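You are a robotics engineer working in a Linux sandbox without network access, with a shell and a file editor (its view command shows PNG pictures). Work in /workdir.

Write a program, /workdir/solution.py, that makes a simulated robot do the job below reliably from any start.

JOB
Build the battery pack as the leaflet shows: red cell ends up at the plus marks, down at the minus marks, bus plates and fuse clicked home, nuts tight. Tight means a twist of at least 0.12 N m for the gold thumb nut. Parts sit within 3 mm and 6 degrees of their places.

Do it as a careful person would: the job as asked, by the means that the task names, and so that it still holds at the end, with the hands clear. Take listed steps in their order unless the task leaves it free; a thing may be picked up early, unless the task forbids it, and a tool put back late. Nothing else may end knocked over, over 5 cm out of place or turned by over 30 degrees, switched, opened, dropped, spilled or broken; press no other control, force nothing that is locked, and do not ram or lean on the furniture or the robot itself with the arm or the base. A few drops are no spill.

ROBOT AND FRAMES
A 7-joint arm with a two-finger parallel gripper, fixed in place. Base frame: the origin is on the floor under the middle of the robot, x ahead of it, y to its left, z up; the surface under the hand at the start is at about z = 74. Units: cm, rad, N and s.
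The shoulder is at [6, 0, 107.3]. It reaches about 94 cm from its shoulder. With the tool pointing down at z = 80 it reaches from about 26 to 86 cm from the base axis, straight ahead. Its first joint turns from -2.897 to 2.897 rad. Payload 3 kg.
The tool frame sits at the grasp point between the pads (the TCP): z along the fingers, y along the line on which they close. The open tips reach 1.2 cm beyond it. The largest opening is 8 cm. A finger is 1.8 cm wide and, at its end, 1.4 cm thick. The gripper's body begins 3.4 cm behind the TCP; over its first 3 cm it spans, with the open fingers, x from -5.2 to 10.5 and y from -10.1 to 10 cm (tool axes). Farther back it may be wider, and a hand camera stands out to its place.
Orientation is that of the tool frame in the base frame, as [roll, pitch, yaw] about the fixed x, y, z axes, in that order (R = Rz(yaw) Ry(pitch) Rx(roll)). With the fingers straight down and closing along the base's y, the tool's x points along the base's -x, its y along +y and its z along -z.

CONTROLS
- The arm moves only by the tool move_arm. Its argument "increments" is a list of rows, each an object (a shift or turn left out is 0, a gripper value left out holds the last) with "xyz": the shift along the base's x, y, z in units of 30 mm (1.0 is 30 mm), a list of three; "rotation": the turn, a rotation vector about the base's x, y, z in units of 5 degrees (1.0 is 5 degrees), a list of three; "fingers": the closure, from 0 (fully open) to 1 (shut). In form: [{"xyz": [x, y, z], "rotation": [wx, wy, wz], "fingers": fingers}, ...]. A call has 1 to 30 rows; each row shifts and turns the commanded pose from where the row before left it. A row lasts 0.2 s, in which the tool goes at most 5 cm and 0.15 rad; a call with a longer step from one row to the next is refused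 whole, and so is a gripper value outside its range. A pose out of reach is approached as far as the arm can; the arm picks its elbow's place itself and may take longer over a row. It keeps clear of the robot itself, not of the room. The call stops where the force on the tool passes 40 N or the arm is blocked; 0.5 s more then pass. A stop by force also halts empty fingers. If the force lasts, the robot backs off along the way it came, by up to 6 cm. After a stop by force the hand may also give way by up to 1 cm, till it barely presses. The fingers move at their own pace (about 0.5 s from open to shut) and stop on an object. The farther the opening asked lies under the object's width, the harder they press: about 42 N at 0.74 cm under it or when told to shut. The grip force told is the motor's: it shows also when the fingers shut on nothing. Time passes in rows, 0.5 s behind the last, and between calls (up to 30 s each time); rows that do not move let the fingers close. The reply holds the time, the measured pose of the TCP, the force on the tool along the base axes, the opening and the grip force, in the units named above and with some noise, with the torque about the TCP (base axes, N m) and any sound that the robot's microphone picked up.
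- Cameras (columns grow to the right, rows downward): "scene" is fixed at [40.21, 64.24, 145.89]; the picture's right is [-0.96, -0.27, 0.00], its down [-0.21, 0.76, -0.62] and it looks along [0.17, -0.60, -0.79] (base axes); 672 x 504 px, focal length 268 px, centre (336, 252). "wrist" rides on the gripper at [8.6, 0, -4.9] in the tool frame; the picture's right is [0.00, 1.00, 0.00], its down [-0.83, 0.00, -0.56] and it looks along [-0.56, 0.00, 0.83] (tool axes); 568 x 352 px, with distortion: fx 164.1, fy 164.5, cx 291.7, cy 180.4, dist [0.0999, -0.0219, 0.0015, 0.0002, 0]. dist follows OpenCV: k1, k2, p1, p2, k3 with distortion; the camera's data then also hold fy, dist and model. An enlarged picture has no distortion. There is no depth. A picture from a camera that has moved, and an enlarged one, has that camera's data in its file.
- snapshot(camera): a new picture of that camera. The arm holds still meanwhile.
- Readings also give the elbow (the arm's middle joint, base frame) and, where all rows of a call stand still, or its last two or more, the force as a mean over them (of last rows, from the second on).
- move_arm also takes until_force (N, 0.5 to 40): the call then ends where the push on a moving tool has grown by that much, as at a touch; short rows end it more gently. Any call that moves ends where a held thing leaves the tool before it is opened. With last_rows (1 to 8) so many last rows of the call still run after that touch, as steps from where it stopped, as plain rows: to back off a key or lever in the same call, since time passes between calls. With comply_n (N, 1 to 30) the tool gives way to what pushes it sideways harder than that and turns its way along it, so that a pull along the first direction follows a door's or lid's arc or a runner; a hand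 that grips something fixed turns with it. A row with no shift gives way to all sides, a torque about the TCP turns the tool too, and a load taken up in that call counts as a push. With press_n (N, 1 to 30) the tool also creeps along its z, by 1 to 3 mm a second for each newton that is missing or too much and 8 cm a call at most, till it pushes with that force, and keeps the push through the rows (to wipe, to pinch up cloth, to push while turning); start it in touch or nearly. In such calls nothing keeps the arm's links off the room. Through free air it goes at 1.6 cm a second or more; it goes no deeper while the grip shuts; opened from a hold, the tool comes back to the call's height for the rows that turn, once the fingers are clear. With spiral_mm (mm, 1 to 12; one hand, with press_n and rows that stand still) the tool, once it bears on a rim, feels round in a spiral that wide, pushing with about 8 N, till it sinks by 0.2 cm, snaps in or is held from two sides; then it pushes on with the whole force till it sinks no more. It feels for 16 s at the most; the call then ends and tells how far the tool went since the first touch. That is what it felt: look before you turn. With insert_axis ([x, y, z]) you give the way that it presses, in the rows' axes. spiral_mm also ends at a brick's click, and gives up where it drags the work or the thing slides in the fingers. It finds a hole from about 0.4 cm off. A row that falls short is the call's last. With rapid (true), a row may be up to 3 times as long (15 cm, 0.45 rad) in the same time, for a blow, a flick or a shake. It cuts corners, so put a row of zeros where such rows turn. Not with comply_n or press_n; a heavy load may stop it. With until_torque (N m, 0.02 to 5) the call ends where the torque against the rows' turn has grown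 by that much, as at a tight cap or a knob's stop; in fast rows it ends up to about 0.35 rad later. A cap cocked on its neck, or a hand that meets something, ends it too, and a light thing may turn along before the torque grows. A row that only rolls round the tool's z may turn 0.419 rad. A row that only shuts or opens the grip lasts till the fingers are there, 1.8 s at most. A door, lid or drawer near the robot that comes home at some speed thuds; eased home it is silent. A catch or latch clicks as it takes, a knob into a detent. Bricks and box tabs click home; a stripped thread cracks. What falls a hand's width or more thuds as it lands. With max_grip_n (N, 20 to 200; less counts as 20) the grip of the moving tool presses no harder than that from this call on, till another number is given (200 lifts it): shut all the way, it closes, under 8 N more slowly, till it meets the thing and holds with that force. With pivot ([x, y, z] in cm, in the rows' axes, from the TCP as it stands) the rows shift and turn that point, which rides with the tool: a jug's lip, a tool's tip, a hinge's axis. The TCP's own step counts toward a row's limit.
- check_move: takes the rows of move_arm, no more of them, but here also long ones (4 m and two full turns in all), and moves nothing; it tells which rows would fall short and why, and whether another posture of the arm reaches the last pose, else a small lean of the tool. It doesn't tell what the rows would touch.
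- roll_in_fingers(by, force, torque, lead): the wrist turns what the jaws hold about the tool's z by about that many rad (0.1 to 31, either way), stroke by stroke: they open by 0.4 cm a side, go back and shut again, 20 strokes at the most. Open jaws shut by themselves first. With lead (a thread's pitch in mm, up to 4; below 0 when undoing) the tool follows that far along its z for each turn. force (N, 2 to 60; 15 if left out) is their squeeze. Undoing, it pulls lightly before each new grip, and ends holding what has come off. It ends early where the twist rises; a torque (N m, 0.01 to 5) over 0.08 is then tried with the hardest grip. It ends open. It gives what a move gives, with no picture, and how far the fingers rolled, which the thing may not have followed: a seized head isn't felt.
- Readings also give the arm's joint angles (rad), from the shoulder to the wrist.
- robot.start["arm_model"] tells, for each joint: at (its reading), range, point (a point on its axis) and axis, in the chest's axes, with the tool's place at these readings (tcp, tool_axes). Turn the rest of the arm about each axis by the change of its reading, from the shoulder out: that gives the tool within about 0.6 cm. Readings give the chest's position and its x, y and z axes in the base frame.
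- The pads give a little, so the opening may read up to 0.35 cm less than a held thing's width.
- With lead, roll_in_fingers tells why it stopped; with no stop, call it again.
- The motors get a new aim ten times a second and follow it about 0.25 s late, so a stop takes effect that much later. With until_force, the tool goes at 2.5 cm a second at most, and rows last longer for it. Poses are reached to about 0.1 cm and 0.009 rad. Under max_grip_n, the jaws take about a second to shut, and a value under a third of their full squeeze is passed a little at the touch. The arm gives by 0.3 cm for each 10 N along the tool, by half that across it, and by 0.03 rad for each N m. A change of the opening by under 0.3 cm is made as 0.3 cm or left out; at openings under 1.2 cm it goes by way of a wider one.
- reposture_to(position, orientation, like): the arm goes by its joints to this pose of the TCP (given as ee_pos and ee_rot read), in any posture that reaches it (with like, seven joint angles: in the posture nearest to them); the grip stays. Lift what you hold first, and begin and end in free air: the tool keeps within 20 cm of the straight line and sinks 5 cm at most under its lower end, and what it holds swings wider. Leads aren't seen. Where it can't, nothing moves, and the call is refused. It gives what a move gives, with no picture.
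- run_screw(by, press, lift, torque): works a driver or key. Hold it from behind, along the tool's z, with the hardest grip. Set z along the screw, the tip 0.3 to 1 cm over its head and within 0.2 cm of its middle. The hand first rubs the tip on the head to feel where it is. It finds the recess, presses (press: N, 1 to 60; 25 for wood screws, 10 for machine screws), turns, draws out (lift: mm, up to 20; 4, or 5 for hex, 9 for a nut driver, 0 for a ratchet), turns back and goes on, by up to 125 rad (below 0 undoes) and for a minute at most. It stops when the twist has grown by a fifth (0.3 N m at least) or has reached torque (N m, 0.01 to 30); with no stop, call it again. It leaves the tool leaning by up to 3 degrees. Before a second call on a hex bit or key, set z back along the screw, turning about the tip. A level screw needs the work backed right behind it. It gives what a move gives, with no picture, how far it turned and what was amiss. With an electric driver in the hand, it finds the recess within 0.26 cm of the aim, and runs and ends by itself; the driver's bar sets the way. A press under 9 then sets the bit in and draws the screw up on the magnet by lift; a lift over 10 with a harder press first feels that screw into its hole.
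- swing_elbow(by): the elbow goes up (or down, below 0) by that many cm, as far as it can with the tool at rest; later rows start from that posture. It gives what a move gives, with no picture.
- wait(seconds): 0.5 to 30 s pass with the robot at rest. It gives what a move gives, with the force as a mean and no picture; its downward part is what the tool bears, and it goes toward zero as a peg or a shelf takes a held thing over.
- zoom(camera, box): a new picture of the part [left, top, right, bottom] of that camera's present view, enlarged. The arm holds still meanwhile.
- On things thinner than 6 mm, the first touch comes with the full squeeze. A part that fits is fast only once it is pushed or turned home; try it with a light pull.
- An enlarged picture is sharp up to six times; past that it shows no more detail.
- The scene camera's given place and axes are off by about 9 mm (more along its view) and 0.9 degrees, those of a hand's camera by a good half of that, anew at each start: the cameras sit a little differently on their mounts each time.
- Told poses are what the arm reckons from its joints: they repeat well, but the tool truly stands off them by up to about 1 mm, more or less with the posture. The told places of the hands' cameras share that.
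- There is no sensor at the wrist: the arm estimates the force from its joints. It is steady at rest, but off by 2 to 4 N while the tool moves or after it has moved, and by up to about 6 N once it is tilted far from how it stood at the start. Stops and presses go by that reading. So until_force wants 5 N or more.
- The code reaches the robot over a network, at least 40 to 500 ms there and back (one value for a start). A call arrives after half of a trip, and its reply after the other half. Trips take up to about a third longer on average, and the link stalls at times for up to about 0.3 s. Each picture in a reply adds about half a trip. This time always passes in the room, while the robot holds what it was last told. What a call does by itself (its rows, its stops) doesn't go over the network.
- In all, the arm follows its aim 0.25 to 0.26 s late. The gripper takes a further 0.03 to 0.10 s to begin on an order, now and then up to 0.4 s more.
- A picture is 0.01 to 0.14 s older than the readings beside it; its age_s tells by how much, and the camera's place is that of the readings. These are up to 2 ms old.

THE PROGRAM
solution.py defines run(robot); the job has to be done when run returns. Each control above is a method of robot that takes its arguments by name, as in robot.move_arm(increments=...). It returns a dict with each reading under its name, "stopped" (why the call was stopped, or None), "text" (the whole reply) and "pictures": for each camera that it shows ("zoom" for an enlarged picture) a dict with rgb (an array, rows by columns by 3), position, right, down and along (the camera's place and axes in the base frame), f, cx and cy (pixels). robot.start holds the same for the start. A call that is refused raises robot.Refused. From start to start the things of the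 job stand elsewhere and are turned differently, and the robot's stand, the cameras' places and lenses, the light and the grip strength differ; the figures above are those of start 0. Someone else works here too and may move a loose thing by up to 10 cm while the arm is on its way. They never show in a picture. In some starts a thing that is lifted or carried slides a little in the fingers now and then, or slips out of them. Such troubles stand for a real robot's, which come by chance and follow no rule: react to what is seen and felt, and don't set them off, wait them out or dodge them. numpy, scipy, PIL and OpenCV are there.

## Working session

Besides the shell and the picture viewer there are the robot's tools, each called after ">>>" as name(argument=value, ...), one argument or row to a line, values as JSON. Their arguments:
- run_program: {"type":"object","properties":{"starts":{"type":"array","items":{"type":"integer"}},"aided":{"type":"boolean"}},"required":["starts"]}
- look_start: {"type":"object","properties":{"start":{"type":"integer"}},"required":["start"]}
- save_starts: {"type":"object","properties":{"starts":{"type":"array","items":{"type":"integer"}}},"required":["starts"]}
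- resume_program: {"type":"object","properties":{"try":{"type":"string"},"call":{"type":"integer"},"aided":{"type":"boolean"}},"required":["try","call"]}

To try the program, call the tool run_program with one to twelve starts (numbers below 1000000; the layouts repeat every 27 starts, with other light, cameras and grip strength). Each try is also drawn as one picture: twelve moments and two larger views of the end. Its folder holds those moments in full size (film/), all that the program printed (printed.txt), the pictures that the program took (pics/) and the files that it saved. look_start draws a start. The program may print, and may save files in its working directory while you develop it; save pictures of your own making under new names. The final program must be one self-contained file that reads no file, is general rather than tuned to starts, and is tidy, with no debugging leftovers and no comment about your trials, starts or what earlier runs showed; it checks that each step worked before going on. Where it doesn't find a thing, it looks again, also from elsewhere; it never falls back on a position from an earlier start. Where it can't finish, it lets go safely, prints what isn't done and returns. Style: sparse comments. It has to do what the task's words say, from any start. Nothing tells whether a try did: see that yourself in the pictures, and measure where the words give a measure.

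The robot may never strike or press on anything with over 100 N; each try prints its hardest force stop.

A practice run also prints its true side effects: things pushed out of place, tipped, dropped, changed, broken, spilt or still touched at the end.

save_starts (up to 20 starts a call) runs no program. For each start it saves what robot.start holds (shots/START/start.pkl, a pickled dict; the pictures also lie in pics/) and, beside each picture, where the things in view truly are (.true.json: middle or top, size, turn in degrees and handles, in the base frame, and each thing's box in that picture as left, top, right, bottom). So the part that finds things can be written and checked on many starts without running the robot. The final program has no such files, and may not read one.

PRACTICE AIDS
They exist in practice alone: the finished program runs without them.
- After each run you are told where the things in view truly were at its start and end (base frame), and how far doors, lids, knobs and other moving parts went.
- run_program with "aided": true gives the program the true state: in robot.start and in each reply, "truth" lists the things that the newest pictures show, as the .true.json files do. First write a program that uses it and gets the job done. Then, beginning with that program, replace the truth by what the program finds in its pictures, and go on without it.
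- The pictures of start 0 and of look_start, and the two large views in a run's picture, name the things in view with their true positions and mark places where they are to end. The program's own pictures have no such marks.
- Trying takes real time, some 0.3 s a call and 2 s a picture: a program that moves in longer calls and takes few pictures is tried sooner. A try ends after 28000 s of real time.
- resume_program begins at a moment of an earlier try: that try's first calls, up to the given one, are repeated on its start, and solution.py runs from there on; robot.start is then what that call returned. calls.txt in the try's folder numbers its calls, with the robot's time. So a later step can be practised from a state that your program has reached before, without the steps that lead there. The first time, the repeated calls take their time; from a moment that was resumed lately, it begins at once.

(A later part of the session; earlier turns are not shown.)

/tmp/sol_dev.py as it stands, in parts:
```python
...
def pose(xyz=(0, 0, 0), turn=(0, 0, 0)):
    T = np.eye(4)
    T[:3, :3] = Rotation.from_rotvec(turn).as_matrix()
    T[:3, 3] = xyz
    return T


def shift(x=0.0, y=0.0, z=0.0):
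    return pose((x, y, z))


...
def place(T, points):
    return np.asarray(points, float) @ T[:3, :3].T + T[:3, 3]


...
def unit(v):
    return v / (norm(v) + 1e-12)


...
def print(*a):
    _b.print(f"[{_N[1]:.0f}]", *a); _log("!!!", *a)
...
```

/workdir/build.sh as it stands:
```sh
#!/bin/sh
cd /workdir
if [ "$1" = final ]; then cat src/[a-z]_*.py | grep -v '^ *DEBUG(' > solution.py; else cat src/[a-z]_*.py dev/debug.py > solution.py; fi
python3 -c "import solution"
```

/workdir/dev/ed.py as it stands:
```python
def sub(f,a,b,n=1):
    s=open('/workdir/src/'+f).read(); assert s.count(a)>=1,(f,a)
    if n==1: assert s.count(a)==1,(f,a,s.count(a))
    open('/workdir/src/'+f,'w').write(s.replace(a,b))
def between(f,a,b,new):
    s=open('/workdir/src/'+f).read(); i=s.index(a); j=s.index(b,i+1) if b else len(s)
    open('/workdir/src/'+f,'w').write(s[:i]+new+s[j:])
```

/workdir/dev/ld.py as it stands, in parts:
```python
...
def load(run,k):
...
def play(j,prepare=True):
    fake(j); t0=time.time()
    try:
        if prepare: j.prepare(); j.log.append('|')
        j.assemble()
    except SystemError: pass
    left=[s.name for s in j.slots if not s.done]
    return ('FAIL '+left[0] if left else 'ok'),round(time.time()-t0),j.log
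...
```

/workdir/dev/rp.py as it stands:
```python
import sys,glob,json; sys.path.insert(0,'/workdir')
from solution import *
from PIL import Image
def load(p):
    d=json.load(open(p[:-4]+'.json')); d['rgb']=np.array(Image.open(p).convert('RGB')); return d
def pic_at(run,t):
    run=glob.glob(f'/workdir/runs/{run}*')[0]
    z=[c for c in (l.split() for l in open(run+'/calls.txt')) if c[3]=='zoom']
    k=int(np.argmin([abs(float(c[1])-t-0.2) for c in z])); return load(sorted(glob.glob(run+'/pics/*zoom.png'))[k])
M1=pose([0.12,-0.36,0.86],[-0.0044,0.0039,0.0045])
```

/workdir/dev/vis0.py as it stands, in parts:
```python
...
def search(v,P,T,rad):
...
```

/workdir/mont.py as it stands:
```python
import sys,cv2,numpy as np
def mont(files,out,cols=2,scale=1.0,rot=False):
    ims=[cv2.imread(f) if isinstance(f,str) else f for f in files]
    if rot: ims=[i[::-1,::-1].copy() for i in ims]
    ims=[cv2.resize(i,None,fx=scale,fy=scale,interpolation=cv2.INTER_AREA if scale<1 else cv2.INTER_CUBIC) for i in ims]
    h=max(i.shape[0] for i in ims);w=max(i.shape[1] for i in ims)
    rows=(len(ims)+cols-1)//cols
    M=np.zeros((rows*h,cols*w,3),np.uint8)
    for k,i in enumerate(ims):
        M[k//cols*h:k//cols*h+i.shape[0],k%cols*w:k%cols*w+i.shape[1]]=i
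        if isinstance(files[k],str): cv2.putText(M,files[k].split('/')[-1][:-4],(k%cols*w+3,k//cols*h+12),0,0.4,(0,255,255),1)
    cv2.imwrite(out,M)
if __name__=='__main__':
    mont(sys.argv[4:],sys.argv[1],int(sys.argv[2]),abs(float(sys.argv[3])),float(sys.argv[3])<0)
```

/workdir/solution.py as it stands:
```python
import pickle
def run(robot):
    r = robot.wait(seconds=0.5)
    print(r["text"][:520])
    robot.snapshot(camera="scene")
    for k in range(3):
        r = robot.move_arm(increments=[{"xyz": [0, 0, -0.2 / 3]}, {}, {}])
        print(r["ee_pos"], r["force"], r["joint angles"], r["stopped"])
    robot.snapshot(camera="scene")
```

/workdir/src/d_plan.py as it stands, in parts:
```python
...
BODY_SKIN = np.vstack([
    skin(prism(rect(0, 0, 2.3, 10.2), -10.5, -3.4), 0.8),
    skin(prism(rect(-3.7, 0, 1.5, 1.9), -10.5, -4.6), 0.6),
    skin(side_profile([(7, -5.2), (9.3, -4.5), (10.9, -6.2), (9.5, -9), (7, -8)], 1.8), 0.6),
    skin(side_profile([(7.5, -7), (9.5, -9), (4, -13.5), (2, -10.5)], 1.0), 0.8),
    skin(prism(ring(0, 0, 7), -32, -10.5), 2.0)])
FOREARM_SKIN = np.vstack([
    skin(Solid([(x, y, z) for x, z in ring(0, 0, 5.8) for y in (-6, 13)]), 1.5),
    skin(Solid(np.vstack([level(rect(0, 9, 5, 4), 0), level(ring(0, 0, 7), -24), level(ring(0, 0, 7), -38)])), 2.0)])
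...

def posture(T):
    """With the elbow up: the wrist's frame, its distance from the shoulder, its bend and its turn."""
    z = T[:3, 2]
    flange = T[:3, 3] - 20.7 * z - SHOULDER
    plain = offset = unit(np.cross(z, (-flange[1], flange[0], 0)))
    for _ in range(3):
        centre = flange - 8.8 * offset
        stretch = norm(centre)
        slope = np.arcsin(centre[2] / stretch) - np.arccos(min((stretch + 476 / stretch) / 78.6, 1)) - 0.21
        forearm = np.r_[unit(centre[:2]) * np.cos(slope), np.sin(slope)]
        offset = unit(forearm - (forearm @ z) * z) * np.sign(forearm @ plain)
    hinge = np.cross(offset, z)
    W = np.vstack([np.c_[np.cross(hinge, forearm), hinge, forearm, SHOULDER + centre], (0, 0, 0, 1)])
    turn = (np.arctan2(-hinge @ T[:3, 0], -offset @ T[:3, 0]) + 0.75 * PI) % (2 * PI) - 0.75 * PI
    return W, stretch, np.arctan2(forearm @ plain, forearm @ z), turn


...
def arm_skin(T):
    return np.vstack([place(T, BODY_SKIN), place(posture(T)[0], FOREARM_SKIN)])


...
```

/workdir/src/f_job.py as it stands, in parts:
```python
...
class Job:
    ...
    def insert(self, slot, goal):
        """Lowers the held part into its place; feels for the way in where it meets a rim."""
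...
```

```bash
cd /workdir && ./build.sh && cat > /tmp/fk.py <<'E'
import sys; sys.path.insert(0,'/workdir')
import pickle, numpy as np, solution as S
from solution import *
st=pickle.load(open('/workdir/shots/100/start.pkl','rb')); am=st['arm_model']
print(am)
E
python3 /tmp/fk.py; ls runs/047_start206/pics | tail -4; python3 mont.py /tmp/m1.png 1 1.5 $(ls runs/047_start206/pics/*_scene.png | tail -1)
```

```text
[0] {'at': [0.65066, -0.35291, 0.0007, 2.59862, 0.0, 0.89535, 0.65083], 'range': [[-2.86234, 2.86234], [-1.72788, 1.72788], [-2.86234, 2.86234], [0.10472, 3.03687], [-2.86234, 2.86234], [-0.57596, 3.12414], [-3.64774, 2.07694]], 'point': [[6.0, 0.0, 0.0], [6.0, 0.0, 0.0], [-2.69, -6.61, 29.65], [3.47, -1.92, 32.5], [31.41, 19.38, 14.95], [31.41, 19.38, 14.95], [38.42, 24.71, 4.25]], 'axis': [[0.0, 0.0, 1.0], [-0.6057, 0.7957, 0.0], [-0.275, -0.2093, 0.9384], [-0.6062, 0.7953, -0.0002], [0.621, 0.4732, -0.6249], [-0.6062, 0.7953, -0.0002], [0.0005, 0.0001, -1.0]], 'slides': [False, False, False, False, False, False, False], 'tcp': [38.42, 24.71, -5.75], 'tool_axes': [[-1.0, -0.0005, -0.0005], [-0.0005, 1.0, 0.0001], [0.0005, 0.0001, -1.0]]}
708_scene.json
708_scene.png
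712_scene.json
712_scene.png
```

View /tmp/m1.png

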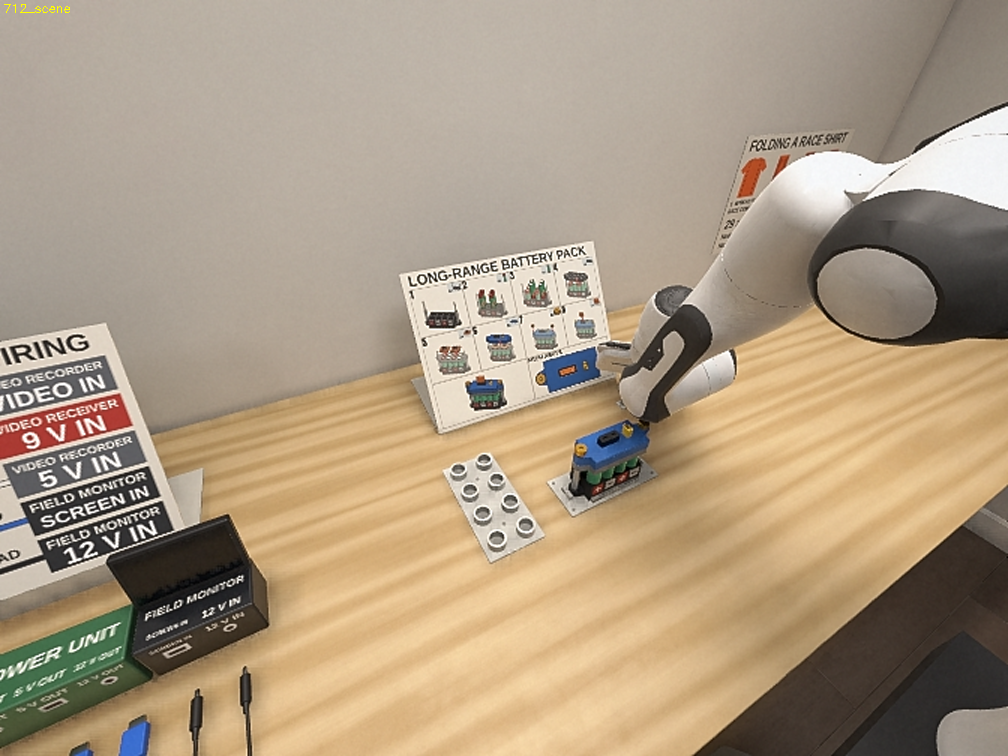

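```bash
cd /workdir && cat > /tmp/fk.py <<'E'
import sys; sys.path.insert(0,'/workdir')
import pickle, numpy as np, solution as S
from solution import *
print=S._b.print
st=pickle.load(open('/workdir/shots/100/start.pkl','rb')); am=st['arm_model']
def fk(q):
    M=shift(z=107.3); out=[]
    for a,p,ax,x in zip(am['at'],am['point'],am['axis'],q):
        out.append((place(M,p),M[:3,:3]@ax))
        M=M@shift(*p)@pose(turn=np.array(ax)*(x-a))@shift(*-np.array(p))
    return out,place(M,am['tcp'])
if __name__=='__main__':
  q=[0.374, 0.864, -0.494, 1.958, 0.187, 0.017, 0.639]
  J,t=fk(q); print(t)
  T=pose([72.33,-10.81,77.34],Rotation.from_euler('xyz',[3.138,0.51,2.423]).as_rotvec())
  W,stretch,bend,turn=posture(T)
  print('model centre',W[:3,3].round(1),'hinge',W[:3,1].round(2),'fore',W[:3,2].round(2),stretch,bend,turn)
  print('true centre',J[5][0].round(1),'hinge',J[5][1].round(2),'fore',J[4][1].round(2))
  nut=np.array([56,5.8,84.7])
  print('nut in model',place(inv(W),nut).round(1))
  Wt=np.eye(4); Wt[:3,1]=J[5][1]; Wt[:3,2]=J[4][1]; Wt[:3,0]=np.cross(Wt[:3,1],Wt[:3,2]); Wt[:3,3]=J[5][0]
  print('nut in true',place(inv(Wt),nut).round(1))
  for z in (0,-1.7):
    P=place(shift(z=z)@W,FOREARM_SKIN); print(z,norm(P-nut,axis=1).min())
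  print(norm(place(Wt,FOREARM_SKIN)-nut,axis=1).min())
E
python3 /tmp/fk.py; python3 - <<'E'
import glob,re
import numpy as np
q=[]
for f in sorted(glob.glob('/workdir/runs/0[3-4]*/log.txt')):
    for l in open(f):
        m=re.search(r'slot \d+ .* (\[[-\d., ]+\]) t',l)
        if m: q.append(eval(m[1]))
q=np.array(q); print(len(q),np.percentile(abs(q[:,2]),[50,75,90,99]))
E
```

```text
[ 72.35762543 -10.77351644  77.36664059]
model centre [ 59.3 -11.2  95.7] hinge [-0.74  0.47 -0.48] fore [ 0.5  -0.1  -0.86] 55.66445662022142 0.11213086794295962 -1.6987544484922759
true centre [56.6 -4.  91.9] hinge [ 0.14  0.95 -0.29] fore [ 0.39 -0.32 -0.87]
nut in model [-11.6  15.8   6. ]
nut in true [ 3.6 11.3  2.9]
0 7.926228579841573
-1.7 7.215758045833505
1.1608453510927843
379 [0.2 0.3 0.5 0.7]
```

```bash
cd /workdir && cat > /tmp/fk2.py <<'E'
from fk import *
def posture2(T, swing=0, n=3):
    z = T[:3, 2]
    flange = T[:3, 3] - 20.7 * z - SHOULDER
    plain = offset = unit(np.cross(z, (-flange[1], flange[0], 0)))
    for _ in range(n):
        centre = flange - 8.8 * offset
        stretch = norm(centre)
        slope = np.arcsin(centre[2] / stretch) - np.arccos(min((stretch + 476 / stretch) / 78.6, 1)) - 0.21
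        forearm = np.r_[unit(centre[:2]) * np.cos(slope), np.sin(slope)]
        forearm = pose(turn=swing*centre/stretch)[:3,:3]@forearm
        if n>1: offset = unit(forearm - (forearm @ z) * z) * np.sign(forearm @ plain)
    hinge = np.cross(offset, z)
    return np.vstack([np.c_[np.cross(hinge, forearm), hinge, forearm, SHOULDER + centre], (0, 0, 0, 1)])
T=pose([72.33,-10.81,75.6],Rotation.from_euler('xyz',[3.138,0.51,2.423]).as_rotvec())
nut=np.array([56,5.8,84.7])
for s,n in [(-.5,3),(-.4,3),(-.2,3),(0,3),(.2,3),(.4,3),(.5,3),(0,1)]:
    W=posture2(T,s,n); P=place(W,FOREARM_SKIN); print(s,n,W[:3,3].round(1),W[:3,1].round(2),norm(P-nut,axis=1).min().round(1),P[:,2].min().round(1))
print(len(FOREARM_SKIN),len(BODY_SKIN))
E
cd /tmp && python3 fk2.py; grep -B6 -A3 forearm /workdir/runs/016_start5/log.txt | cut -c1-220 | head -30
```

```text
-0.5 3 [56.5 -5.3 90.6] [0.93 0.12 0.35] 7.0 83.2
-0.4 3 [56.9 -7.7 91.6] [0.93 0.21 0.32] 9.6 84.3
-0.2 3 [ 58.5 -10.5  93.3] [-0.69  0.53 -0.49] 5.9 82.0
0 3 [ 59.7 -11.5  94.2] [-0.75  0.45 -0.48] 7.7 82.9
0.2 3 [ 60.3 -11.8  94.6] [-0.77  0.42 -0.48] 8.4 83.2
0.4 3 [ 59.1 -11.   93.8] [-0.81  0.34 -0.47] 9.1 82.6
0.5 3 [ 59.3 -11.2  93.9] [-0.8   0.37 -0.47] 8.7 82.8
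0 1 [56.7 -3.6 90.1] [ 0.19  0.95 -0.27] 1.8 80.9
1074 1846
[1129] pack d [0.0, 0.01, 0.0] -0.3 sup 0.88
[1129] part d075 [-0.01, 0.02, 0.08] sup 0.89 tilt 0.9 True
[1129] slot 14 fuse [0.8, 0.2, 0.1, 2.2, -0.0, 0.7, 0.2] t 1129.2
[1139] relook d076 fuse [62.42, 49.39, 74.51] yaw -150.4 tilt 91.1 d [-0.02, 0.01, 0.0] sup 0.76 col 1.05
[1139] plan cost 2.4/5.1 w 2.86 open 4.2 [60.9, 48.5, 75.6] turn 168 lean 30 -> [40.2, 44.4, 87.0] turn -8 lean -61
[1144] near d077 fuse [62.38, 49.37, 74.51] yaw -149.9 tilt 91.1 d [-0.04, -0.02, 0.0] sup 0.61 col 1.00
   [1146] z 75.88 w 4.19 F [0.5, 1.5, 0.5] ['the forearm leant on something, up to 25 N']
   [1147] z 75.86 w 2.81 F [1.4, 0.8, 2.5] ['the forearm leant on something, up to 14 N']
   [1149] z 77.78 w 2.81 F [1.1, 0.5, -0.1] ['the forearm leant on something, up to 11 N']
[1149] held d078 d [-0.11, 0.02, -0.04] [-0.1, -1.7, 0.0] sup 0.72
   [1156] z 91.17 w 2.81 F [1.3, 1.4, -0.4] ['out of reach, approached as far as the arm can: row 9 (row 9: joint 6 at its end (1 is at the shoulder); short by 0.6 cm and 0.087 rad)']
!!! fuse: the arm fell short
```

```bash
cd /workdir && cat dev/ld.py | sed -n 1,80p; nproc; cp solution.py /tmp/before_solution.py
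```

```text
import sys,pickle,time
sys.path.insert(0,'/workdir')
import solution as S
from solution import *
class R: pass
def load(run,k):
    d=pickle.load(open(f'/workdir/runs/{run}/state{k}.pkl','rb'))
    r=R(); r.start=pickle.load(open('/workdir/shots/0/start.pkl','rb')); r.check_move=lambda **a:''
    job=Job(r); names={s.name:s for s in (JIG,TRAY,STAND,*STOCK)}
    up=lambda n,T,c: Thing(names[n] if c is None else Shape(n,[Solid(x) for x in c],[],[]),T)
    job.mount,job.wood,job.holder,job.spots,job.stale=d["mount"],d["wood"],Thing(HOLDER,d["holder"]),d["spots"],d["stale"]
    job.fixtures,job.loose=[up(*t) for t in d["fixtures"]],[up(*t) for t in d["loose"]]
    for s in job.slots[:d["k"]]: s.done=True
    return job
def fake(j):
    """Replaces the handling by bookkeeping."""
    j.log=[]
    j.arm.state=dict(j.arm.state); j.arm.reaches=lambda r:True
    def pick(thing,goals,limit=ROUGH):
        j.arm.state['ee_pos']=list(j.holder.T[:3,3]+(-10,0,25)); j.arm.state['ee_rot']=[PI,0,PI]
        plan=j.choose(thing,goals,j.room(thing),limit)
        if not plan: return None
        c,g,T,goal=plan; j.loose.remove(thing); j.held=thing.shape,g
        loc=lambda T: place(inv(j.holder.T),T[:3,3])[:2].round().astype(int).tolist()
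        j.last=f"{thing.shape.name}{loc(thing.T)}z{thing.T[2,2]:.0f} {g.cost:.1f}/{c:.1f} L{np.degrees(np.arcsin(g.T[2,0])):.0f}>{loc(goal)}z{goal[2,2]:.0f}"
        return goal
    def put_down(goal): j.loose.append(Thing(j.held[0],goal)); j.held=None; j.log.append(j.last)
    def insert(slot,goal): j.held=None; slot.done=True
    def recover(): raise SystemError
    j.pick,j.put_down,j.insert,j.finish,j.survey=pick,put_down,insert,lambda s:True,lambda wide=False:None
    j.recover=recover; j.stale=False
def play(j,prepare=True):
    fake(j); t0=time.time()
    try:
        if prepare: j.prepare(); j.log.append('|')
        j.assemble()
    except SystemError: pass
    left=[s.name for s in j.slots if not s.done]
    return ('FAIL '+left[0] if left else 'ok'),round(time.time()-t0),j.log
S._log=lambda *a:None
S.DEBUG=lambda *a:None
import glob
from rp import load as loadpic
def zooms(run):
    d=f'/workdir/runs/{run}'
    z=[float(c[1]) for c in (l.split() for l in open(d+'/calls.txt')) if c[3]=='zoom']
    return list(zip(z,sorted(glob.glob(d+'/pics/*zoom.png'),key=lambda f:int(f.split('/')[-1].split('_')[0]))))
def resurvey(j,run,t,wide=False):
    Z=[f for tt,f in zooms(run) if tt<t+1][-(18 if wide else 12):]
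    views=[]
    for f in Z:
        v=View(loadpic(f),j.wood,j.mount); v.explain(fingers(v.told@inv(CAMERA),8),range(KNOWN)); views.append(v)
    centre=j.holder.T[:3,3]; ahead=j.holder.T[:3,1]*np.sign(j.holder.T[:2,1]@(centre-SHOULDER)[:2])
    j.read_survey(views,pose(centre,(0,0,heading(ahead))),wide); return views
2
```

```bash
cd /workdir && cat > dev/t_all.py <<'E'
import sys; sys.path.insert(0,'/workdir/dev')
from ld import *
import os
print=S._b.print
S.print=lambda *a:None
runs={}
for d in sorted(glob.glob('/workdir/runs/0[2-4]*/state0.pkl')):
    r=d.split('/')[-2]; runs[int(r.split('start')[1])%27]=r
for k in sorted(runs):
    j=load(runs[k],0); ok,t,log=play(j)
    print(k,runs[k],ok,t,len(log)-1,flush=True)
E
python3 dev/t_all.py > /tmp/before.txt 2>&1 &
sleep 5; python3 - <<'E'
import sys; sys.path.insert(0,'dev')
from ed import *
sub('d_plan.py','''def posture(T):
    """With the elbow up: the wrist's frame, its distance from the shoulder, its bend and its turn."""''','''def posture(T, swung=False):
    """With the elbow up, or swung aside: the wrist's frame, its distance from the shoulder, its bend and its turn."""''')
sub('d_plan.py','''        offset = unit(forearm - (forearm @ z) * z) * np.sign(forearm @ plain)
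''','''        if not swung:
            offset = unit(forearm - (forearm @ z) * z) * np.sign(forearm @ plain)
''')
sub('d_plan.py','''    return np.vstack([place(T, BODY_SKIN), place(posture(T)[0], FOREARM_SKIN)])''','''    # With the wrist nearly straight the arm may swing its elbow rather than roll the forearm.
    W, _, bend, _ = posture(T)
    wrists = [W, posture(T, swung=True)[0]] if bend < 0.5 else [W]
    return np.vstack([place(T, BODY_SKIN), *(place(W, FOREARM_SKIN) for W in wrists)])''')
E
./build.sh; timeout 560 python3 dev/t_all.py > /tmp/after.txt 2>&1; paste /tmp/before.txt /tmp/after.txt
```

```text
0 025_start54 FAIL red-up cell at (-3.75, 1.25) 3 0	0 025_start54 FAIL red-up cell at (-3.75, 1.25) 3 0
1 024_start55 FAIL red-up cell at (-3.75, 1.25) 10 1	1 024_start55 FAIL red-up cell at (-3.75, 1.25) 11 1
2 039_start137 ok 21 0	2 039_start137 ok 25 0
3 026_start57 ok 22 1	3 026_start57 ok 24 1
4 020_start31 ok 20 1	4 020_start31 ok 21 1
5 020_start32 ok 24 1	5 020_start32 ok 26 1
7 039_start115 ok 23 0	7 039_start115 ok 25 0
8 039_start143 ok 18 0	8 039_start143 ok 19 0
9 020_start36 ok 24 1	9 020_start36 ok 26 1
10 022_start64 ok 19 0	10 022_start64 ok 21 0
11 022_start65 ok 21 0	11 022_start65 ok 23 0
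12 041_start201 ok 20 0	12 041_start201 ok 21 0
13 039_start148 ok 22 1	13 039_start148 ok 24 1
14 034_start41 ok 23 0	14 034_start41 ok 25 0
15 034_start42 ok 22 1	15 034_start42 ok 21 1
16 034_start43 ok 19 0	16 034_start43 ok 19 0
17 041_start206 ok 21 0	17 041_start206 ok 26 1
18 034_start45 ok 20 0	18 034_start45 ok 21 0
19 034_start46 ok 23 2	19 034_start46 ok 26 2
20 034_start47 FAIL lid 15 0	20 034_start47 FAIL lid 16 0
21 041_start210 ok 22 1	21 041_start210 ok 24 1
24 039_start132 ok 22 1	24 039_start132 ok 25 1
25 039_start106 ok 22 1	25 039_start106 ok 23 2
26 039_start134 ok 19 1	26 039_start134 ok 17 1
```

```bash
cd /workdir && cat > /tmp/t.py <<'E'
import sys; sys.path.insert(0,'/workdir/dev')
from ld import *
print=S._b.print
for r in ['025_start54','024_start55','034_start47']:
    j=load(r,0); print(r,[t.shape.name[:4] for t in j.loose])
S.print=lambda *a:None
for r in ['022_start54','022_start55','019_start33']+[d.split('/')[-2] for d in glob.glob('/workdir/runs/*/state0.pkl') if int(d.split('start')[1].split('/')[0])%27 in (20,22,23)]:
    try: j=load(r,0); print(r,len(j.loose),play(j),flush=True)
    except Exception as e: print(r,repr(e)[:80])
E
timeout 500 python3 /tmp/t.py | cut -c1-250
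```

```text
025_start54 ['fuse', 'nut', 'nut']
024_start55 ['lid', 'bus ', 'bus ', 'fuse', 'spac', 'nut', 'nut']
034_start47 ['cell', 'cell', 'cell', 'cell', 'cell', 'cell', 'cell', 'cell', 'bus ', 'bus ', 'fuse', 'spac', 'nut', 'nut']
022_start54 15 ('ok', 19, ['|', 'fuse[7, 9]z0 1.3/5.9 L-10>[29, -3]z0'])
022_start55 15 ('ok', 24, ['nut[8, 6]z1 1.4/3.2 L-20>[22, -6]z1', '|'])
019_start33 15 ('ok', 16, ['|', 'fuse[6, 7]z0 2.5/7.9 L-10>[29, 4]z0'])
034_start47 14 ('FAIL lid', 13, ['|'])
```

```bash
cd /workdir && ls dev/resume.txt dev/drop.txt 2>&1; ./build.sh
```

```text
ls: cannot access 'dev/resume.txt': No such file or directory
ls: cannot access 'dev/drop.txt': No such file or directory
```

>>> run_program(
  starts=[212,213,214,215,216,217,218,219,220,221,222,233],
)

```text
start 212: the program ran to its end; ended at 1374 s after 668 calls; force stops 0; side effects: none; picture: runs/048_start212/film.png
truly, at the start (base frame, cm): lithium cell middle [52.1, 22.0, 77.5], turned 98.0 degrees; lithium cell middle [49.0, 9.9, 77.5], turned 1.0 degrees; lithium cell middle [58.3, 18.5, 77.9], turned 90.0 degrees; lithium cell middle [53.5, 13.7, 77.9], turned 90.0 degrees; lithium cell middle [71.3, 21.3, 77.5], turned 110.0 degrees; lithium cell middle [61.8, 7.0, 75.0], turned -1.0 degrees; lithium cell middle [63.1, 18.5, 77.9], turned 90.0 degrees; lithium cell middle [67.9, 13.7, 77.9], turned 90.0 degrees; grey cell spacer middle [58.3, -25.3, 75.0], turned -100.0 degrees; blue pack lid middle [44.4, -1.1, 75.7], turned 78.0 degrees; copper bus plate middle [67.8, 6.7, 74.6], turned -83.0 degrees; copper bus plate middle [66.6, 0.2, 74.6], turned 99.0 degrees; gold thumb nut middle [63.2, -10.7, 74.6], turned -89.0 degrees; gold thumb nut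 middle [63.8, -6.9, 74.6], turned -9.0 degrees; orange fuse middle [70.2, -29.7, 74.4], turned 85.0 degrees; cell holder middle [56.0, -3.0, 79.4], turned -90.0 degrees
truly, at the end (base frame, cm): lithium cell middle [54.7, 0.7, 78.4], turned 53.0 degrees; lithium cell middle [54.7, -4.3, 78.4], turned 64.0 degrees; lithium cell middle [54.7, -6.8, 78.4], turned 44.0 degrees; lithium cell middle [54.7, -1.8, 78.4], turned 75.0 degrees; grey cell spacer middle [55.9, -3.1, 81.6], turned -90.0 degrees; blue pack lid middle [56.0, -3.0, 83.5], turned -90.0 degrees; gold thumb nut middle [55.9, -9.2, 84.1], turned 124.0 degrees; gold thumb nut middle [55.9, 3.2, 84.1], turned -160.0 degrees; orange fuse middle [56.0, -2.0, 85.4], turned -90.0 degrees; cell holder middle [55.9, -3.0, 79.4], turned -90.0 degrees; battery pack leaflet middle [87.7, -4.9, 87.3], turned -99.0 degrees
[1267] fuse: the fuse is no longer where it was seen
[1374] The pack is built.

start 213: the program ran to its end; ended at 1153 s after 592 calls; force stops 0; side effects: none; picture: runs/048_start213/film.png
truly, at the start (base frame, cm): lithium cell middle [18.4, 50.2, 77.5], turned -123.0 degrees; lithium cell middle [30.7, 44.3, 77.5], turned 86.0 degrees; lithium cell middle [24.6, 64.9, 77.9], turned 135.0 degrees; lithium cell middle [24.6, 58.1, 77.9], turned 135.0 degrees; lithium cell middle [20.0, 74.3, 77.5], turned -8.0 degrees; lithium cell middle [31.4, 64.9, 77.9], turned 135.0 degrees; lithium cell middle [28.0, 68.3, 77.9], turned 135.0 degrees; lithium cell middle [34.8, 68.3, 77.9], turned 135.0 degrees; grey cell spacer middle [30.6, 30.7, 75.0], turned 105.0 degrees; blue pack lid middle [58.0, 37.4, 75.7], turned -46.0 degrees; copper bus plate middle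 [38.1, 61.1, 74.6], turned -172.0 degrees; copper bus plate middle [43.9, 56.3, 74.6], turned -36.0 degrees; gold thumb nut middle [52.4, 51.3, 74.6], turned -61.0 degrees; gold thumb nut middle [53.8, 59.8, 74.6], turned -75.0 degrees; orange fuse middle [67.7, 42.8, 74.4], turned 113.0 degrees; cell holder middle [38.2, 48.1, 79.4], turned -45.0 degrees
truly, at the end (base frame, cm): lithium cell middle [38.2, 46.3, 78.4], turned -55.0 degrees; lithium cell middle [34.6, 49.8, 78.4], turned 102.0 degrees; lithium cell middle [40.0, 44.5, 78.4], turned 149.0 degrees; lithium cell middle [36.4, 48.0, 78.4], turned 136.0 degrees; grey cell spacer middle [38.2, 48.0, 81.6], turned 135.0 degrees; blue pack lid middle [38.2, 48.0, 83.5], turned -45.0 degrees; gold thumb nut middle [33.8, 52.4, 84.1], turned -88.0 degrees; gold thumb nut middle [42.6, 43.7, 84.1], turned -93.0 degrees; orange fuse middle [37.5, 48.8, 85.3], turned -45.0 degrees; cell holder middle [38.2, 48.0, 79.4], turned -45.0 degrees; battery pack leaflet middle [65.3, 67.8, 87.3], turned -47.0 degrees
[1153] The pack is built.

start 214: the program ran to its end; ended at 1516 s after 720 calls; force stops 0; side effects: none; picture: runs/048_start214/film.png
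truly, at the start (base frame, cm): lithium cell middle [25.2, 53.0, 77.5], turned 80.0 degrees; lithium cell middle [42.7, 61.4, 77.5], turned 54.0 degrees; lithium cell middle [31.7, 64.9, 77.9], turned 135.0 degrees; lithium cell middle [31.7, 58.1, 77.9], turned 135.0 degrees; lithium cell middle [47.7, 79.2, 77.5], turned 110.0 degrees; lithium cell middle [38.5, 64.9, 77.9], turned 135.0 degrees; lithium cell middle [35.1, 68.3, 77.9], turned 135.0 degrees; lithium cell middle [41.9, 68.3, 77.9], turned 135.0 degrees; grey cell spacer middle [67.6, 34.3, 75.0], turned -144.0 degrees; blue pack lid middle [40.7, 40.7, 75.7], turned 143.0 degrees; copper bus plate middle [50.5, 64.0, 74.6], turned -137.0 degrees; copper bus plate middle [52.0, 56.2, 74.6], turned 139.0 degrees; gold thumb nut middle [53.4, 36.3, 74.6], turned 81.0 degrees; gold thumb nut middle [61.5, 51.5, 74.6], turned -55.0 degrees; orange fuse middle [59.8, 39.1, 74.4], turned -115.0 degrees; cell holder middle [45.3, 48.1, 79.4], turned -45.0 degrees
truly, at the end (base frame, cm): lithium cell middle [45.3, 46.3, 78.4], turned -145.0 degrees; lithium cell middle [41.8, 49.8, 78.4], turned 14.0 degrees; lithium cell middle [47.1, 44.5, 78.4], turned 166.0 degrees; lithium cell middle [43.5, 48.0, 78.4], turned 118.0 degrees; grey cell spacer middle [45.3, 48.0, 81.6], turned -46.0 degrees; blue pack lid middle [45.3, 48.0, 83.5], turned -46.0 degrees; gold thumb nut middle [41.0, 52.5, 84.1], turned 56.0 degrees; gold thumb nut middle [49.6, 43.6, 84.1], turned -91.0 degrees; orange fuse middle [44.6, 48.8, 85.3], turned -46.0 degrees; cell holder middle [45.3, 48.0, 79.4], turned -46.0 degrees; battery pack leaflet middle [72.8, 65.2, 87.3], turned -54.0 degrees
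[344] red-up cell at (1.25, -1.25): it is not in its place
[447] red-up cell at (1.25, -1.25): the cell is no longer where it was seen
[1515] The pack is built.

start 215: the program ran to its end; ended at 1418 s after 703 calls; force stops 0; side effects: none; picture: runs/048_start215/film.png
truly, at the start (base frame, cm): lithium cell middle [21.6, 56.4, 77.5], turned -170.0 degrees; lithium cell middle [29.3, 63.0, 77.5], turned -123.0 degrees; lithium cell middle [24.6, 72.0, 77.9], turned 135.0 degrees; lithium cell middle [24.6, 65.2, 77.9], turned 135.0 degrees; lithium cell middle [22.7, 83.9, 77.5], turned -90.0 degrees; lithium cell middle [31.4, 72.0, 77.9], turned 135.0 degrees; lithium cell middle [28.0, 75.4, 77.9], turned 135.0 degrees; lithium cell middle [34.8, 75.4, 77.9], turned 135.0 degrees; grey cell spacer middle [46.7, 36.9, 75.0], turned 172.0 degrees; blue pack lid middle [65.8, 43.7, 75.7], turned -136.0 degrees; copper bus plate middle [46.2, 71.0, 74.6], turned -62.0 degrees; copper bus plate middle [39.7, 67.9, 74.6], turned -58.0 degrees; gold thumb nut middle [49.3, 48.2, 74.6], turned -157.0 degrees; gold thumb nut middle [60.7, 61.6, 74.6], turned -166.0 degrees; orange fuse middle [55.7, 54.9, 74.4], turned -27.0 degrees
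truly, at the end (base frame, cm): lithium cell middle [34.7, 56.9, 78.4], turned 145.0 degrees; lithium cell middle [38.2, 53.3, 78.4], turned -123.0 degrees; lithium cell middle [40.0, 51.5, 78.4], turned 168.0 degrees; lithium cell middle [36.4, 55.1, 78.4], turned 160.0 degrees; grey cell spacer middle [38.2, 55.0, 81.6], turned -46.0 degrees; blue pack lid middle [38.2, 55.1, 83.5], turned -45.0 degrees; gold thumb nut middle [33.9, 59.6, 84.1], turned 145.0 degrees; gold thumb nut middle [42.5, 50.7, 84.1], turned -105.0 degrees; orange fuse middle [37.5, 55.8, 85.3], turned -45.0 degrees; cell holder middle [38.2, 55.1, 79.4], turned -46.0 degrees; battery pack leaflet middle [64.8, 76.4, 87.3], turned -42.0 degrees
[140] the fuse has turned too far in the fingers
[1095] nut 2: the nut is no longer where it was seen
[1417] The pack is built.

start 216: the program ran to its end; ended at 1160 s after 574 calls; force stops 0; side effects: none; picture: runs/048_start216/film.png
truly, at the start (base frame, cm): lithium cell middle [42.9, 27.5, 77.5], turned -176.0 degrees; lithium cell middle [58.3, 28.7, 77.9], turned 90.0 degrees; lithium cell middle [58.3, 33.5, 77.9], turned 90.0 degrees; lithium cell middle [53.5, 28.7, 77.9], turned 90.0 degrees; lithium cell middle [82.4, 29.7, 77.5], turned 132.0 degrees; lithium cell middle [63.1, 28.7, 77.9], turned 90.0 degrees; lithium cell middle [63.1, 33.5, 77.9], turned 90.0 degrees; lithium cell middle [67.9, 28.7, 77.9], turned 90.0 degrees; grey cell spacer middle [41.5, -5.9, 75.0], turned 172.0 degrees; blue pack lid middle [66.7, -11.7, 75.7], turned -36.0 degrees; copper bus plate middle [66.4, 19.2, 74.6], turned -126.0 degrees; copper bus plate middle [67.3, 12.0, 74.6], turned -83.0 degrees; gold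 thumb nut middle [63.3, -1.9, 74.6], turned -164.0 degrees; gold thumb nut middle [73.1, 12.5, 74.6], turned 178.0 degrees; orange fuse middle [65.1, 5.0, 74.4], turned -124.0 degrees; cell holder middle [56.0, 12.0, 79.4], turned -90.0 degrees
truly, at the end (base frame, cm): lithium cell middle [54.7, 10.7, 78.4], turned 146.0 degrees; lithium cell middle [54.8, 15.8, 78.4], turned 56.0 degrees; lithium cell middle [54.7, 8.2, 78.4], turned 105.0 degrees; lithium cell middle [54.8, 13.2, 78.4], turned 76.0 degrees; grey cell spacer middle [56.0, 12.0, 81.6], turned -91.0 degrees; blue pack lid middle [56.0, 12.0, 83.5], turned -91.0 degrees; gold thumb nut middle [55.9, 5.8, 84.1], turned -161.0 degrees; gold thumb nut middle [56.1, 18.2, 84.1], turned 167.0 degrees; orange fuse middle [56.0, 13.0, 85.4], turned -91.0 degrees; cell holder middle [56.0, 12.0, 79.4], turned -91.0 degrees; battery pack leaflet middle [87.6, 2.1, 87.3], turned -96.0 degrees
[1160] The pack is built.

start 217: the program ran to its end; ended at 1245 s after 605 calls; force stops 0; side effects: none; picture: runs/048_start217/film.png
truly, at the start (base frame, cm): lithium cell middle [49.0, 35.4, 77.5], turned -12.0 degrees; lithium cell middle [58.3, 23.7, 77.9], turned 90.0 degrees; lithium cell middle [58.3, 28.5, 77.9], turned 90.0 degrees; lithium cell middle [53.5, 23.7, 77.9], turned 90.0 degrees; lithium cell middle [58.3, 39.8, 77.5], turned 49.0 degrees; lithium cell middle [60.4, 17.0, 77.5], turned 157.0 degrees; lithium cell middle [63.1, 28.5, 77.9], turned 90.0 degrees; lithium cell middle [67.9, 23.7, 77.9], turned 90.0 degrees; grey cell spacer middle [40.3, -3.5, 75.0], turned 19.0 degrees; blue pack lid middle [67.1, -18.7, 75.7], turned -169.0 degrees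; copper bus plate middle [71.9, 16.8, 74.6], turned -99.0 degrees; copper bus plate middle [64.9, 9.6, 74.6], turned -106.0 degrees; gold thumb nut middle [61.5, -0.5, 74.6], turned -31.0 degrees; gold thumb nut middle [62.6, -5.9, 74.6], turned -175.0 degrees; orange fuse middle [66.1, -1.3, 74.4], turned 99.0 degrees; cell holder middle [56.0, 7.0, 79.4], turned -90.0 degrees
truly, at the end (base frame, cm): lithium cell middle [54.7, 10.8, 78.4], turned 60.0 degrees; lithium cell middle [54.8, 5.8, 78.4], turned -11.0 degrees; lithium cell middle [54.8, 3.3, 78.4], turned 98.0 degrees; lithium cell middle [54.7, 8.3, 78.4], turned 79.0 degrees; grey cell spacer middle [56.0, 7.0, 81.6], turned 90.0 degrees; blue pack lid middle [56.0, 7.1, 83.5], turned -90.0 degrees; gold thumb nut middle [56.1, 0.9, 84.1], turned -162.0 degrees; gold thumb nut middle [55.9, 13.3, 84.1], turned 123.0 degrees; orange fuse middle [56.0, 8.2, 85.3], turned -90.0 degrees; cell holder middle [56.0, 7.1, 79.4], turned -89.0 degrees; battery pack leaflet middle [88.4, 12.7, 87.3], turned -83.0 degrees
[1244] The pack is built.

start 218: the program ran to its end; ended at 1204 s after 620 calls; force stops 0; side effects: none; picture: runs/048_start218/film.png
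truly, at the start (base frame, cm): lithium cell middle [44.0, 25.9, 77.5], turned -97.0 degrees; lithium cell middle [58.3, 18.7, 77.9], turned 90.0 degrees; lithium cell middle [58.3, 23.5, 77.9], turned 90.0 degrees; lithium cell middle [53.5, 18.7, 77.9], turned 90.0 degrees; lithium cell middle [74.2, 31.9, 77.5], turned 153.0 degrees; lithium cell middle [63.1, 18.7, 77.9], turned 90.0 degrees; lithium cell middle [63.1, 23.5, 77.9], turned 90.0 degrees; lithium cell middle [67.9, 18.7, 77.9], turned 90.0 degrees; grey cell spacer middle [53.0, -18.1, 75.0], turned 39.0 degrees; blue pack lid middle [44.9, 7.9, 75.7], turned 67.0 degrees; copper bus plate middle [70.4, 9.8, 74.6], turned 149.0 degrees; copper bus plate middle [66.3, 2.0, 74.6], turned 168.0 degrees; gold thumb nut middle [63.0, -8.6, 74.6], turned -92.0 degrees; gold thumb nut middle [69.7, -7.5, 74.6], turned -156.0 degrees; orange fuse middle [67.4, -23.1, 74.4], turned 66.0 degrees; cell holder middle [56.0, 2.0, 79.4], turned -90.0 degrees
truly, at the end (base frame, cm): lithium cell middle [54.7, 0.7, 78.4], turned 94.0 degrees; lithium cell middle [54.7, 5.7, 78.4], turned 59.0 degrees; lithium cell middle [54.7, -1.8, 78.4], turned 45.0 degrees; lithium cell middle [54.7, 3.2, 78.4], turned 77.0 degrees; grey cell spacer middle [55.9, 1.9, 81.6], turned 89.0 degrees; blue pack lid middle [55.9, 1.9, 83.5], turned -91.0 degrees; gold thumb nut middle [56.0, 8.1, 84.1], turned -84.0 degrees; gold thumb nut middle [55.9, -4.3, 84.1], turned -176.0 degrees; orange fuse middle [56.0, 2.9, 85.4], turned -91.0 degrees; cell holder middle [56.0, 1.9, 79.4], turned -90.0 degrees; battery pack leaflet middle [88.2, 3.8, 87.3], turned -98.0 degrees
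[618] lid: the part left the fingers
[1203] The pack is built.

start 219: the program ran to its end; ended at 1889 s after 1203 calls; force stops 0; side effects: lion cell3 on the floor; picture: runs/048_start219/film.png
truly, at the start (base frame, cm): lithium cell middle [14.1, 54.3, 77.5], turned 97.0 degrees; lithium cell middle [32.6, 41.4, 77.5], turned 122.0 degrees; lithium cell middle [24.6, 64.9, 77.9], turned 135.0 degrees; lithium cell middle [24.6, 58.1, 77.9], turned 135.0 degrees; lithium cell middle [13.3, 69.0, 77.5], turned 101.0 degrees; lithium cell middle [31.4, 64.9, 77.9], turned 135.0 degrees; lithium cell middle [28.0, 68.3, 77.9], turned 135.0 degrees; lithium cell middle [34.8, 68.3, 77.9], turned 135.0 degrees; grey cell spacer middle [39.1, 18.7, 75.0], turned -119.0 degrees; blue pack lid middle [56.9, 36.2, 75.7], turned -32.0 degrees; copper bus plate middle [39.0, 63.1, 74.6], turned 43.0 degrees; copper bus plate middle [44.2, 58.3, 74.6], turned -75.0 degrees; gold thumb nut middle [46.3, 50.9, 74.6], turned 129.0 degrees; gold thumb nut middle [51.0, 53.1, 74.6], turned 61.0 degrees; orange fuse middle [56.6, 48.1, 74.4], turned -125.0 degrees; cell holder middle [38.2, 48.1, 79.4], turned -45.0 degrees
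truly, at the end (base frame, cm): lithium cell middle [40.0, 48.2, 78.4], turned 97.0 degrees; lithium cell middle [36.4, 51.7, 78.4], turned -163.0 degrees; lithium cell middle [38.2, 50.0, 78.4], turned 165.0 degrees; lithium cell middle [38.2, 46.4, 78.4], turned 49.0 degrees; lithium cell middle [34.6, 49.9, 78.4], turned 105.0 degrees; lithium cell middle [41.7, 46.4, 78.4], turned 161.0 degrees; lithium cell middle [36.4, 48.2, 78.4], turned 135.0 degrees; grey cell spacer middle [39.1, 18.7, 75.0], turned -119.0 degrees; blue pack lid middle [56.9, 36.2, 75.7], turned -32.0 degrees; copper bus plate middle [39.0, 63.1, 74.6], turned 43.0 degrees; copper bus plate middle [44.2, 58.3, 74.6], turned -75.0 degrees; gold thumb nut middle [46.3, 50.9, 74.6], turned 129.0 degrees; gold thumb nut middle [51.0, 53.1, 74.6], turned 61.0 degrees; orange fuse middle [56.6, 48.1, 74.4], turned -125.0 degrees; black lead plug middle [-4.0, 82.7, 74.5], turned -45.0 degrees
[377] red-down cell at (3.75, 1.25): the part left the fingers
[554] red-down cell at (3.75, -1.25): no cell in sight
[716] red-down cell at (3.75, -1.25): no cell in sight
[892] red-down cell at (3.75, -1.25): no cell in sight
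[1048] red-down cell at (3.75, -1.25): no cell in sight
[1201] red-down cell at (3.75, -1.25): no cell in sight
[1384] red-down cell at (3.75, -1.25): no cell in sight
[1535] red-down cell at (3.75, -1.25): no cell in sight
[1687] red-down cell at (3.75, -1.25): no cell in sight
[1863] red-down cell at (3.75, -1.25): no cell in sight
[1889] Not done: red-down cell at (3.75, -1.25); spacer; bus plate 1; bus plate 2; lid; nut 1; nut 2; fuse

start 220: the program ran to its end; ended at 1166 s after 546 calls; force stops 0; side effects: none; picture: runs/048_start220/film.png
truly, at the start (base frame, cm): lithium cell middle [21.0, 77.6, 77.5], turned 64.0 degrees; lithium cell middle [36.8, 67.6, 77.5], turned -59.0 degrees; lithium cell middle [24.6, 72.0, 77.9], turned 135.0 degrees; lithium cell middle [24.6, 65.2, 77.9], turned 135.0 degrees; lithium cell middle [25.0, 80.9, 77.5], turned -157.0 degrees; lithium cell middle [30.9, 69.5, 77.9], turned 70.0 degrees; lithium cell middle [28.0, 75.4, 77.9], turned 135.0 degrees; lithium cell middle [34.8, 75.4, 77.9], turned 135.0 degrees; grey cell spacer middle [22.1, 50.3, 75.0], turned -53.0 degrees; blue pack lid middle [34.3, 34.4, 75.7], turned 145.0 degrees; copper bus plate middle [48.1, 67.5, 74.6], turned 168.0 degrees; copper bus plate middle [42.3, 63.1, 74.6], turned -17.0 degrees; gold thumb nut middle [48.3, 59.0, 74.6], turned -128.0 degrees; gold thumb nut middle [50.3, 42.9, 74.6], turned 63.0 degrees; orange fuse middle [62.1, 39.5, 74.4], turned -85.0 degrees
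truly, at the end (base frame, cm): lithium cell middle [38.2, 53.4, 78.4], turned -170.0 degrees; lithium cell middle [34.6, 56.9, 78.4], turned 56.0 degrees; lithium cell middle [39.9, 51.6, 78.4], turned 155.0 degrees; lithium cell middle [36.4, 55.2, 78.4], turned 154.0 degrees; grey cell spacer middle [38.2, 55.2, 81.6], turned -45.0 degrees; blue pack lid middle [38.2, 55.2, 83.5], turned -45.0 degrees; gold thumb nut middle [33.8, 59.5, 84.1], turned 102.0 degrees; gold thumb nut middle [42.6, 50.8, 84.1], turned 24.0 degrees; orange fuse middle [37.4, 56.0, 85.3], turned 135.0 degrees; cell holder middle [38.2, 55.2, 79.4], turned -45.0 degrees; battery pack leaflet middle [60.1, 77.3, 87.3], turned -48.0 degrees
[1166] The pack is built.

start 221: the program ran to its end; ended at 1176 s after 553 calls; force stops 0; side effects: none; picture: runs/048_start221/film.png
truly, at the start (base frame, cm): lithium cell middle [16.8, 66.1, 77.5], turned -33.0 degrees; lithium cell middle [31.5, 58.0, 77.9], turned 135.0 degrees; lithium cell middle [28.1, 61.4, 77.9], turned 135.0 degrees; lithium cell middle [28.1, 54.6, 77.9], turned 135.0 degrees; lithium cell middle [47.7, 74.5, 77.5], turned -161.0 degrees; lithium cell middle [40.2, 59.0, 77.5], turned -144.0 degrees; lithium cell middle [31.5, 64.8, 77.9], turned 135.0 degrees; lithium cell middle [38.3, 64.8, 77.9], turned 135.0 degrees; grey cell spacer middle [36.6, 25.3, 75.0], turned 107.0 degrees; blue pack lid middle [58.1, 34.9, 75.7], turned -27.0 degrees; copper bus plate middle [45.7, 61.4, 74.6], turned -164.0 degrees; copper bus plate middle [46.3, 52.0, 74.6], turned -41.0 degrees; gold thumb nut middle [52.1, 47.0, 74.6], turned -43.0 degrees; gold thumb nut middle [56.8, 52.9, 74.6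], turned -32.0 degrees; orange fuse middle [62.1, 49.2, 74.4], turned -60.0 degrees; cell holder middle [41.7, 44.5, 79.4], turned -45.0 degrees
truly, at the end (base frame, cm): lithium cell middle [41.7, 42.8, 78.4], turned -79.0 degrees; lithium cell middle [38.1, 46.4, 78.4], turned 100.0 degrees; lithium cell middle [43.4, 41.0, 78.4], turned 168.0 degrees; lithium cell middle [39.9, 44.6, 78.4], turned 120.0 degrees; grey cell spacer middle [41.7, 44.6, 81.6], turned 134.0 degrees; blue pack lid middle [41.7, 44.6, 83.5], turned -46.0 degrees; gold thumb nut middle [37.4, 49.0, 84.1], turned -165.0 degrees; gold thumb nut middle [46.0, 40.2, 84.1], turned -55.0 degrees; orange fuse middle [41.0, 45.3, 85.3], turned -46.0 degrees; cell holder middle [41.7, 44.6, 79.4], turned -46.0 degrees; battery pack leaflet middle [72.7, 58.7, 87.3], turned -40.0 degrees
[1176] The pack is built.

start 222: the program ran to its end; ended at 1570 s after 681 calls; force stops 0; side effects: none; picture: runs/048_start222/film.png
truly, at the start (base frame, cm): lithium cell middle [20.3, 64.7, 77.5], turned 2.0 degrees; lithium cell middle [37.1, 62.4, 77.5], turned 92.0 degrees; lithium cell middle [31.7, 72.0, 77.9], turned 135.0 degrees; lithium cell middle [31.7, 65.2, 77.9], turned 135.0 degrees; lithium cell middle [38.5, 78.8, 77.9], turned 135.0 degrees; lithium cell middle [37.9, 68.6, 77.9], turned -78.0 degrees; lithium cell middle [35.1, 75.4, 77.9], turned 135.0 degrees; lithium cell middle [41.9, 75.4, 77.9], turned 135.0 degrees; grey cell spacer middle [46.0, 36.8, 75.0], turned -159.0 degrees; blue pack lid middle [34.2, 52.3, 75.7], turned -20.0 degrees; copper bus plate middle [48.4, 69.8, 74.6], turned 19.0 degrees; copper bus plate middle [56.2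, 62.0, 74.6], turned 139.0 degrees; gold thumb nut middle [50.1, 61.1, 74.6], turned 70.0 degrees; gold thumb nut middle [56.4, 43.8, 74.6], turned 64.0 degrees; orange fuse middle [54.7, 55.6, 74.4], turned 127.0 degrees
truly, at the end (base frame, cm): lithium cell middle [45.2, 53.4, 78.4], turned -27.0 degrees; lithium cell middle [41.7, 56.9, 78.4], turned -92.0 degrees; lithium cell middle [47.0, 51.6, 78.4], turned 166.0 degrees; lithium cell middle [43.4, 55.1, 78.4], turned -180.0 degrees; grey cell spacer middle [45.2, 55.1, 81.6], turned -45.0 degrees; blue pack lid middle [45.1, 55.1, 83.5], turned -45.0 degrees; gold thumb nut middle [49.6, 50.7, 84.1], turned 88.0 degrees; gold thumb nut middle [40.8, 59.5, 84.1], turned 28.0 degrees; orange fuse middle [44.4, 55.9, 85.3], turned 135.0 degrees; cell holder middle [45.2, 55.1, 79.4], turned -45.0 degrees; battery pack leaflet middle [64.0, 83.0, 87.3], turned -41.0 degrees
[1148] nut 2: the nut is no longer where it was seen
[1569] The pack is built.

start 233: the program ran to its end; ended at 1309 s after 572 calls; force stops 0; side effects: none; picture: runs/048_start233/film.png
truly, at the start (base frame, cm): lithium cell middle [47.6, 37.6, 77.5], turned 39.0 degrees; lithium cell middle [56.3, 24.8, 77.5], turned -74.0 degrees; lithium cell middle [58.3, 33.5, 77.9], turned 90.0 degrees; lithium cell middle [53.5, 28.7, 77.9], turned 90.0 degrees; lithium cell middle [68.9, 41.1, 77.5], turned 67.0 degrees; lithium cell middle [63.1, 28.7, 77.9], turned 90.0 degrees; lithium cell middle [63.1, 33.5, 77.9], turned 90.0 degrees; lithium cell middle [67.9, 28.7, 77.9], turned 90.0 degrees; grey cell spacer middle [38.0, -5.2, 75.0], turned -9.0 degrees; blue pack lid middle [62.2, -11.7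, 75.7], turned -81.0 degrees; copper bus plate middle [67.9, 20.6, 74.6], turned -99.0 degrees; copper bus plate middle [68.5, 10.3, 74.6], turned -69.0 degrees; gold thumb nut middle [62.9, 3.2, 74.6], turned 113.0 degrees; gold thumb nut middle [63.3, 12.7, 74.6], turned 171.0 degrees; orange fuse middle [73.1, -11.4, 74.4], turned -131.0 degrees; cell holder middle [56.0, 12.0, 79.4], turned -90.0 degrees
truly, at the end (base frame, cm): lithium cell middle [54.7, 10.8, 78.4], turned 22.0 degrees; lithium cell middle [54.8, 15.7, 78.4], turned 57.0 degrees; lithium cell middle [54.7, 8.2, 78.4], turned 91.0 degrees; lithium cell middle [54.7, 13.3, 78.4], turned 75.0 degrees; grey cell spacer middle [56.0, 12.0, 81.6], turned 89.0 degrees; blue pack lid middle [56.0, 12.1, 83.5], turned -91.0 degrees; gold thumb nut middle [56.1, 18.2, 84.1], turned -132.0 degrees; gold thumb nut middle [55.9, 5.8, 84.1], turned 27.0 degrees; orange fuse middle [56.0, 13.1, 85.3], turned -91.0 degrees; cell holder middle [56.0, 12.0, 79.4], turned -91.0 degrees; battery pack leaflet middle [87.7, 11.8, 87.3], turned -91.0 degrees
[1308] The pack is built.
```

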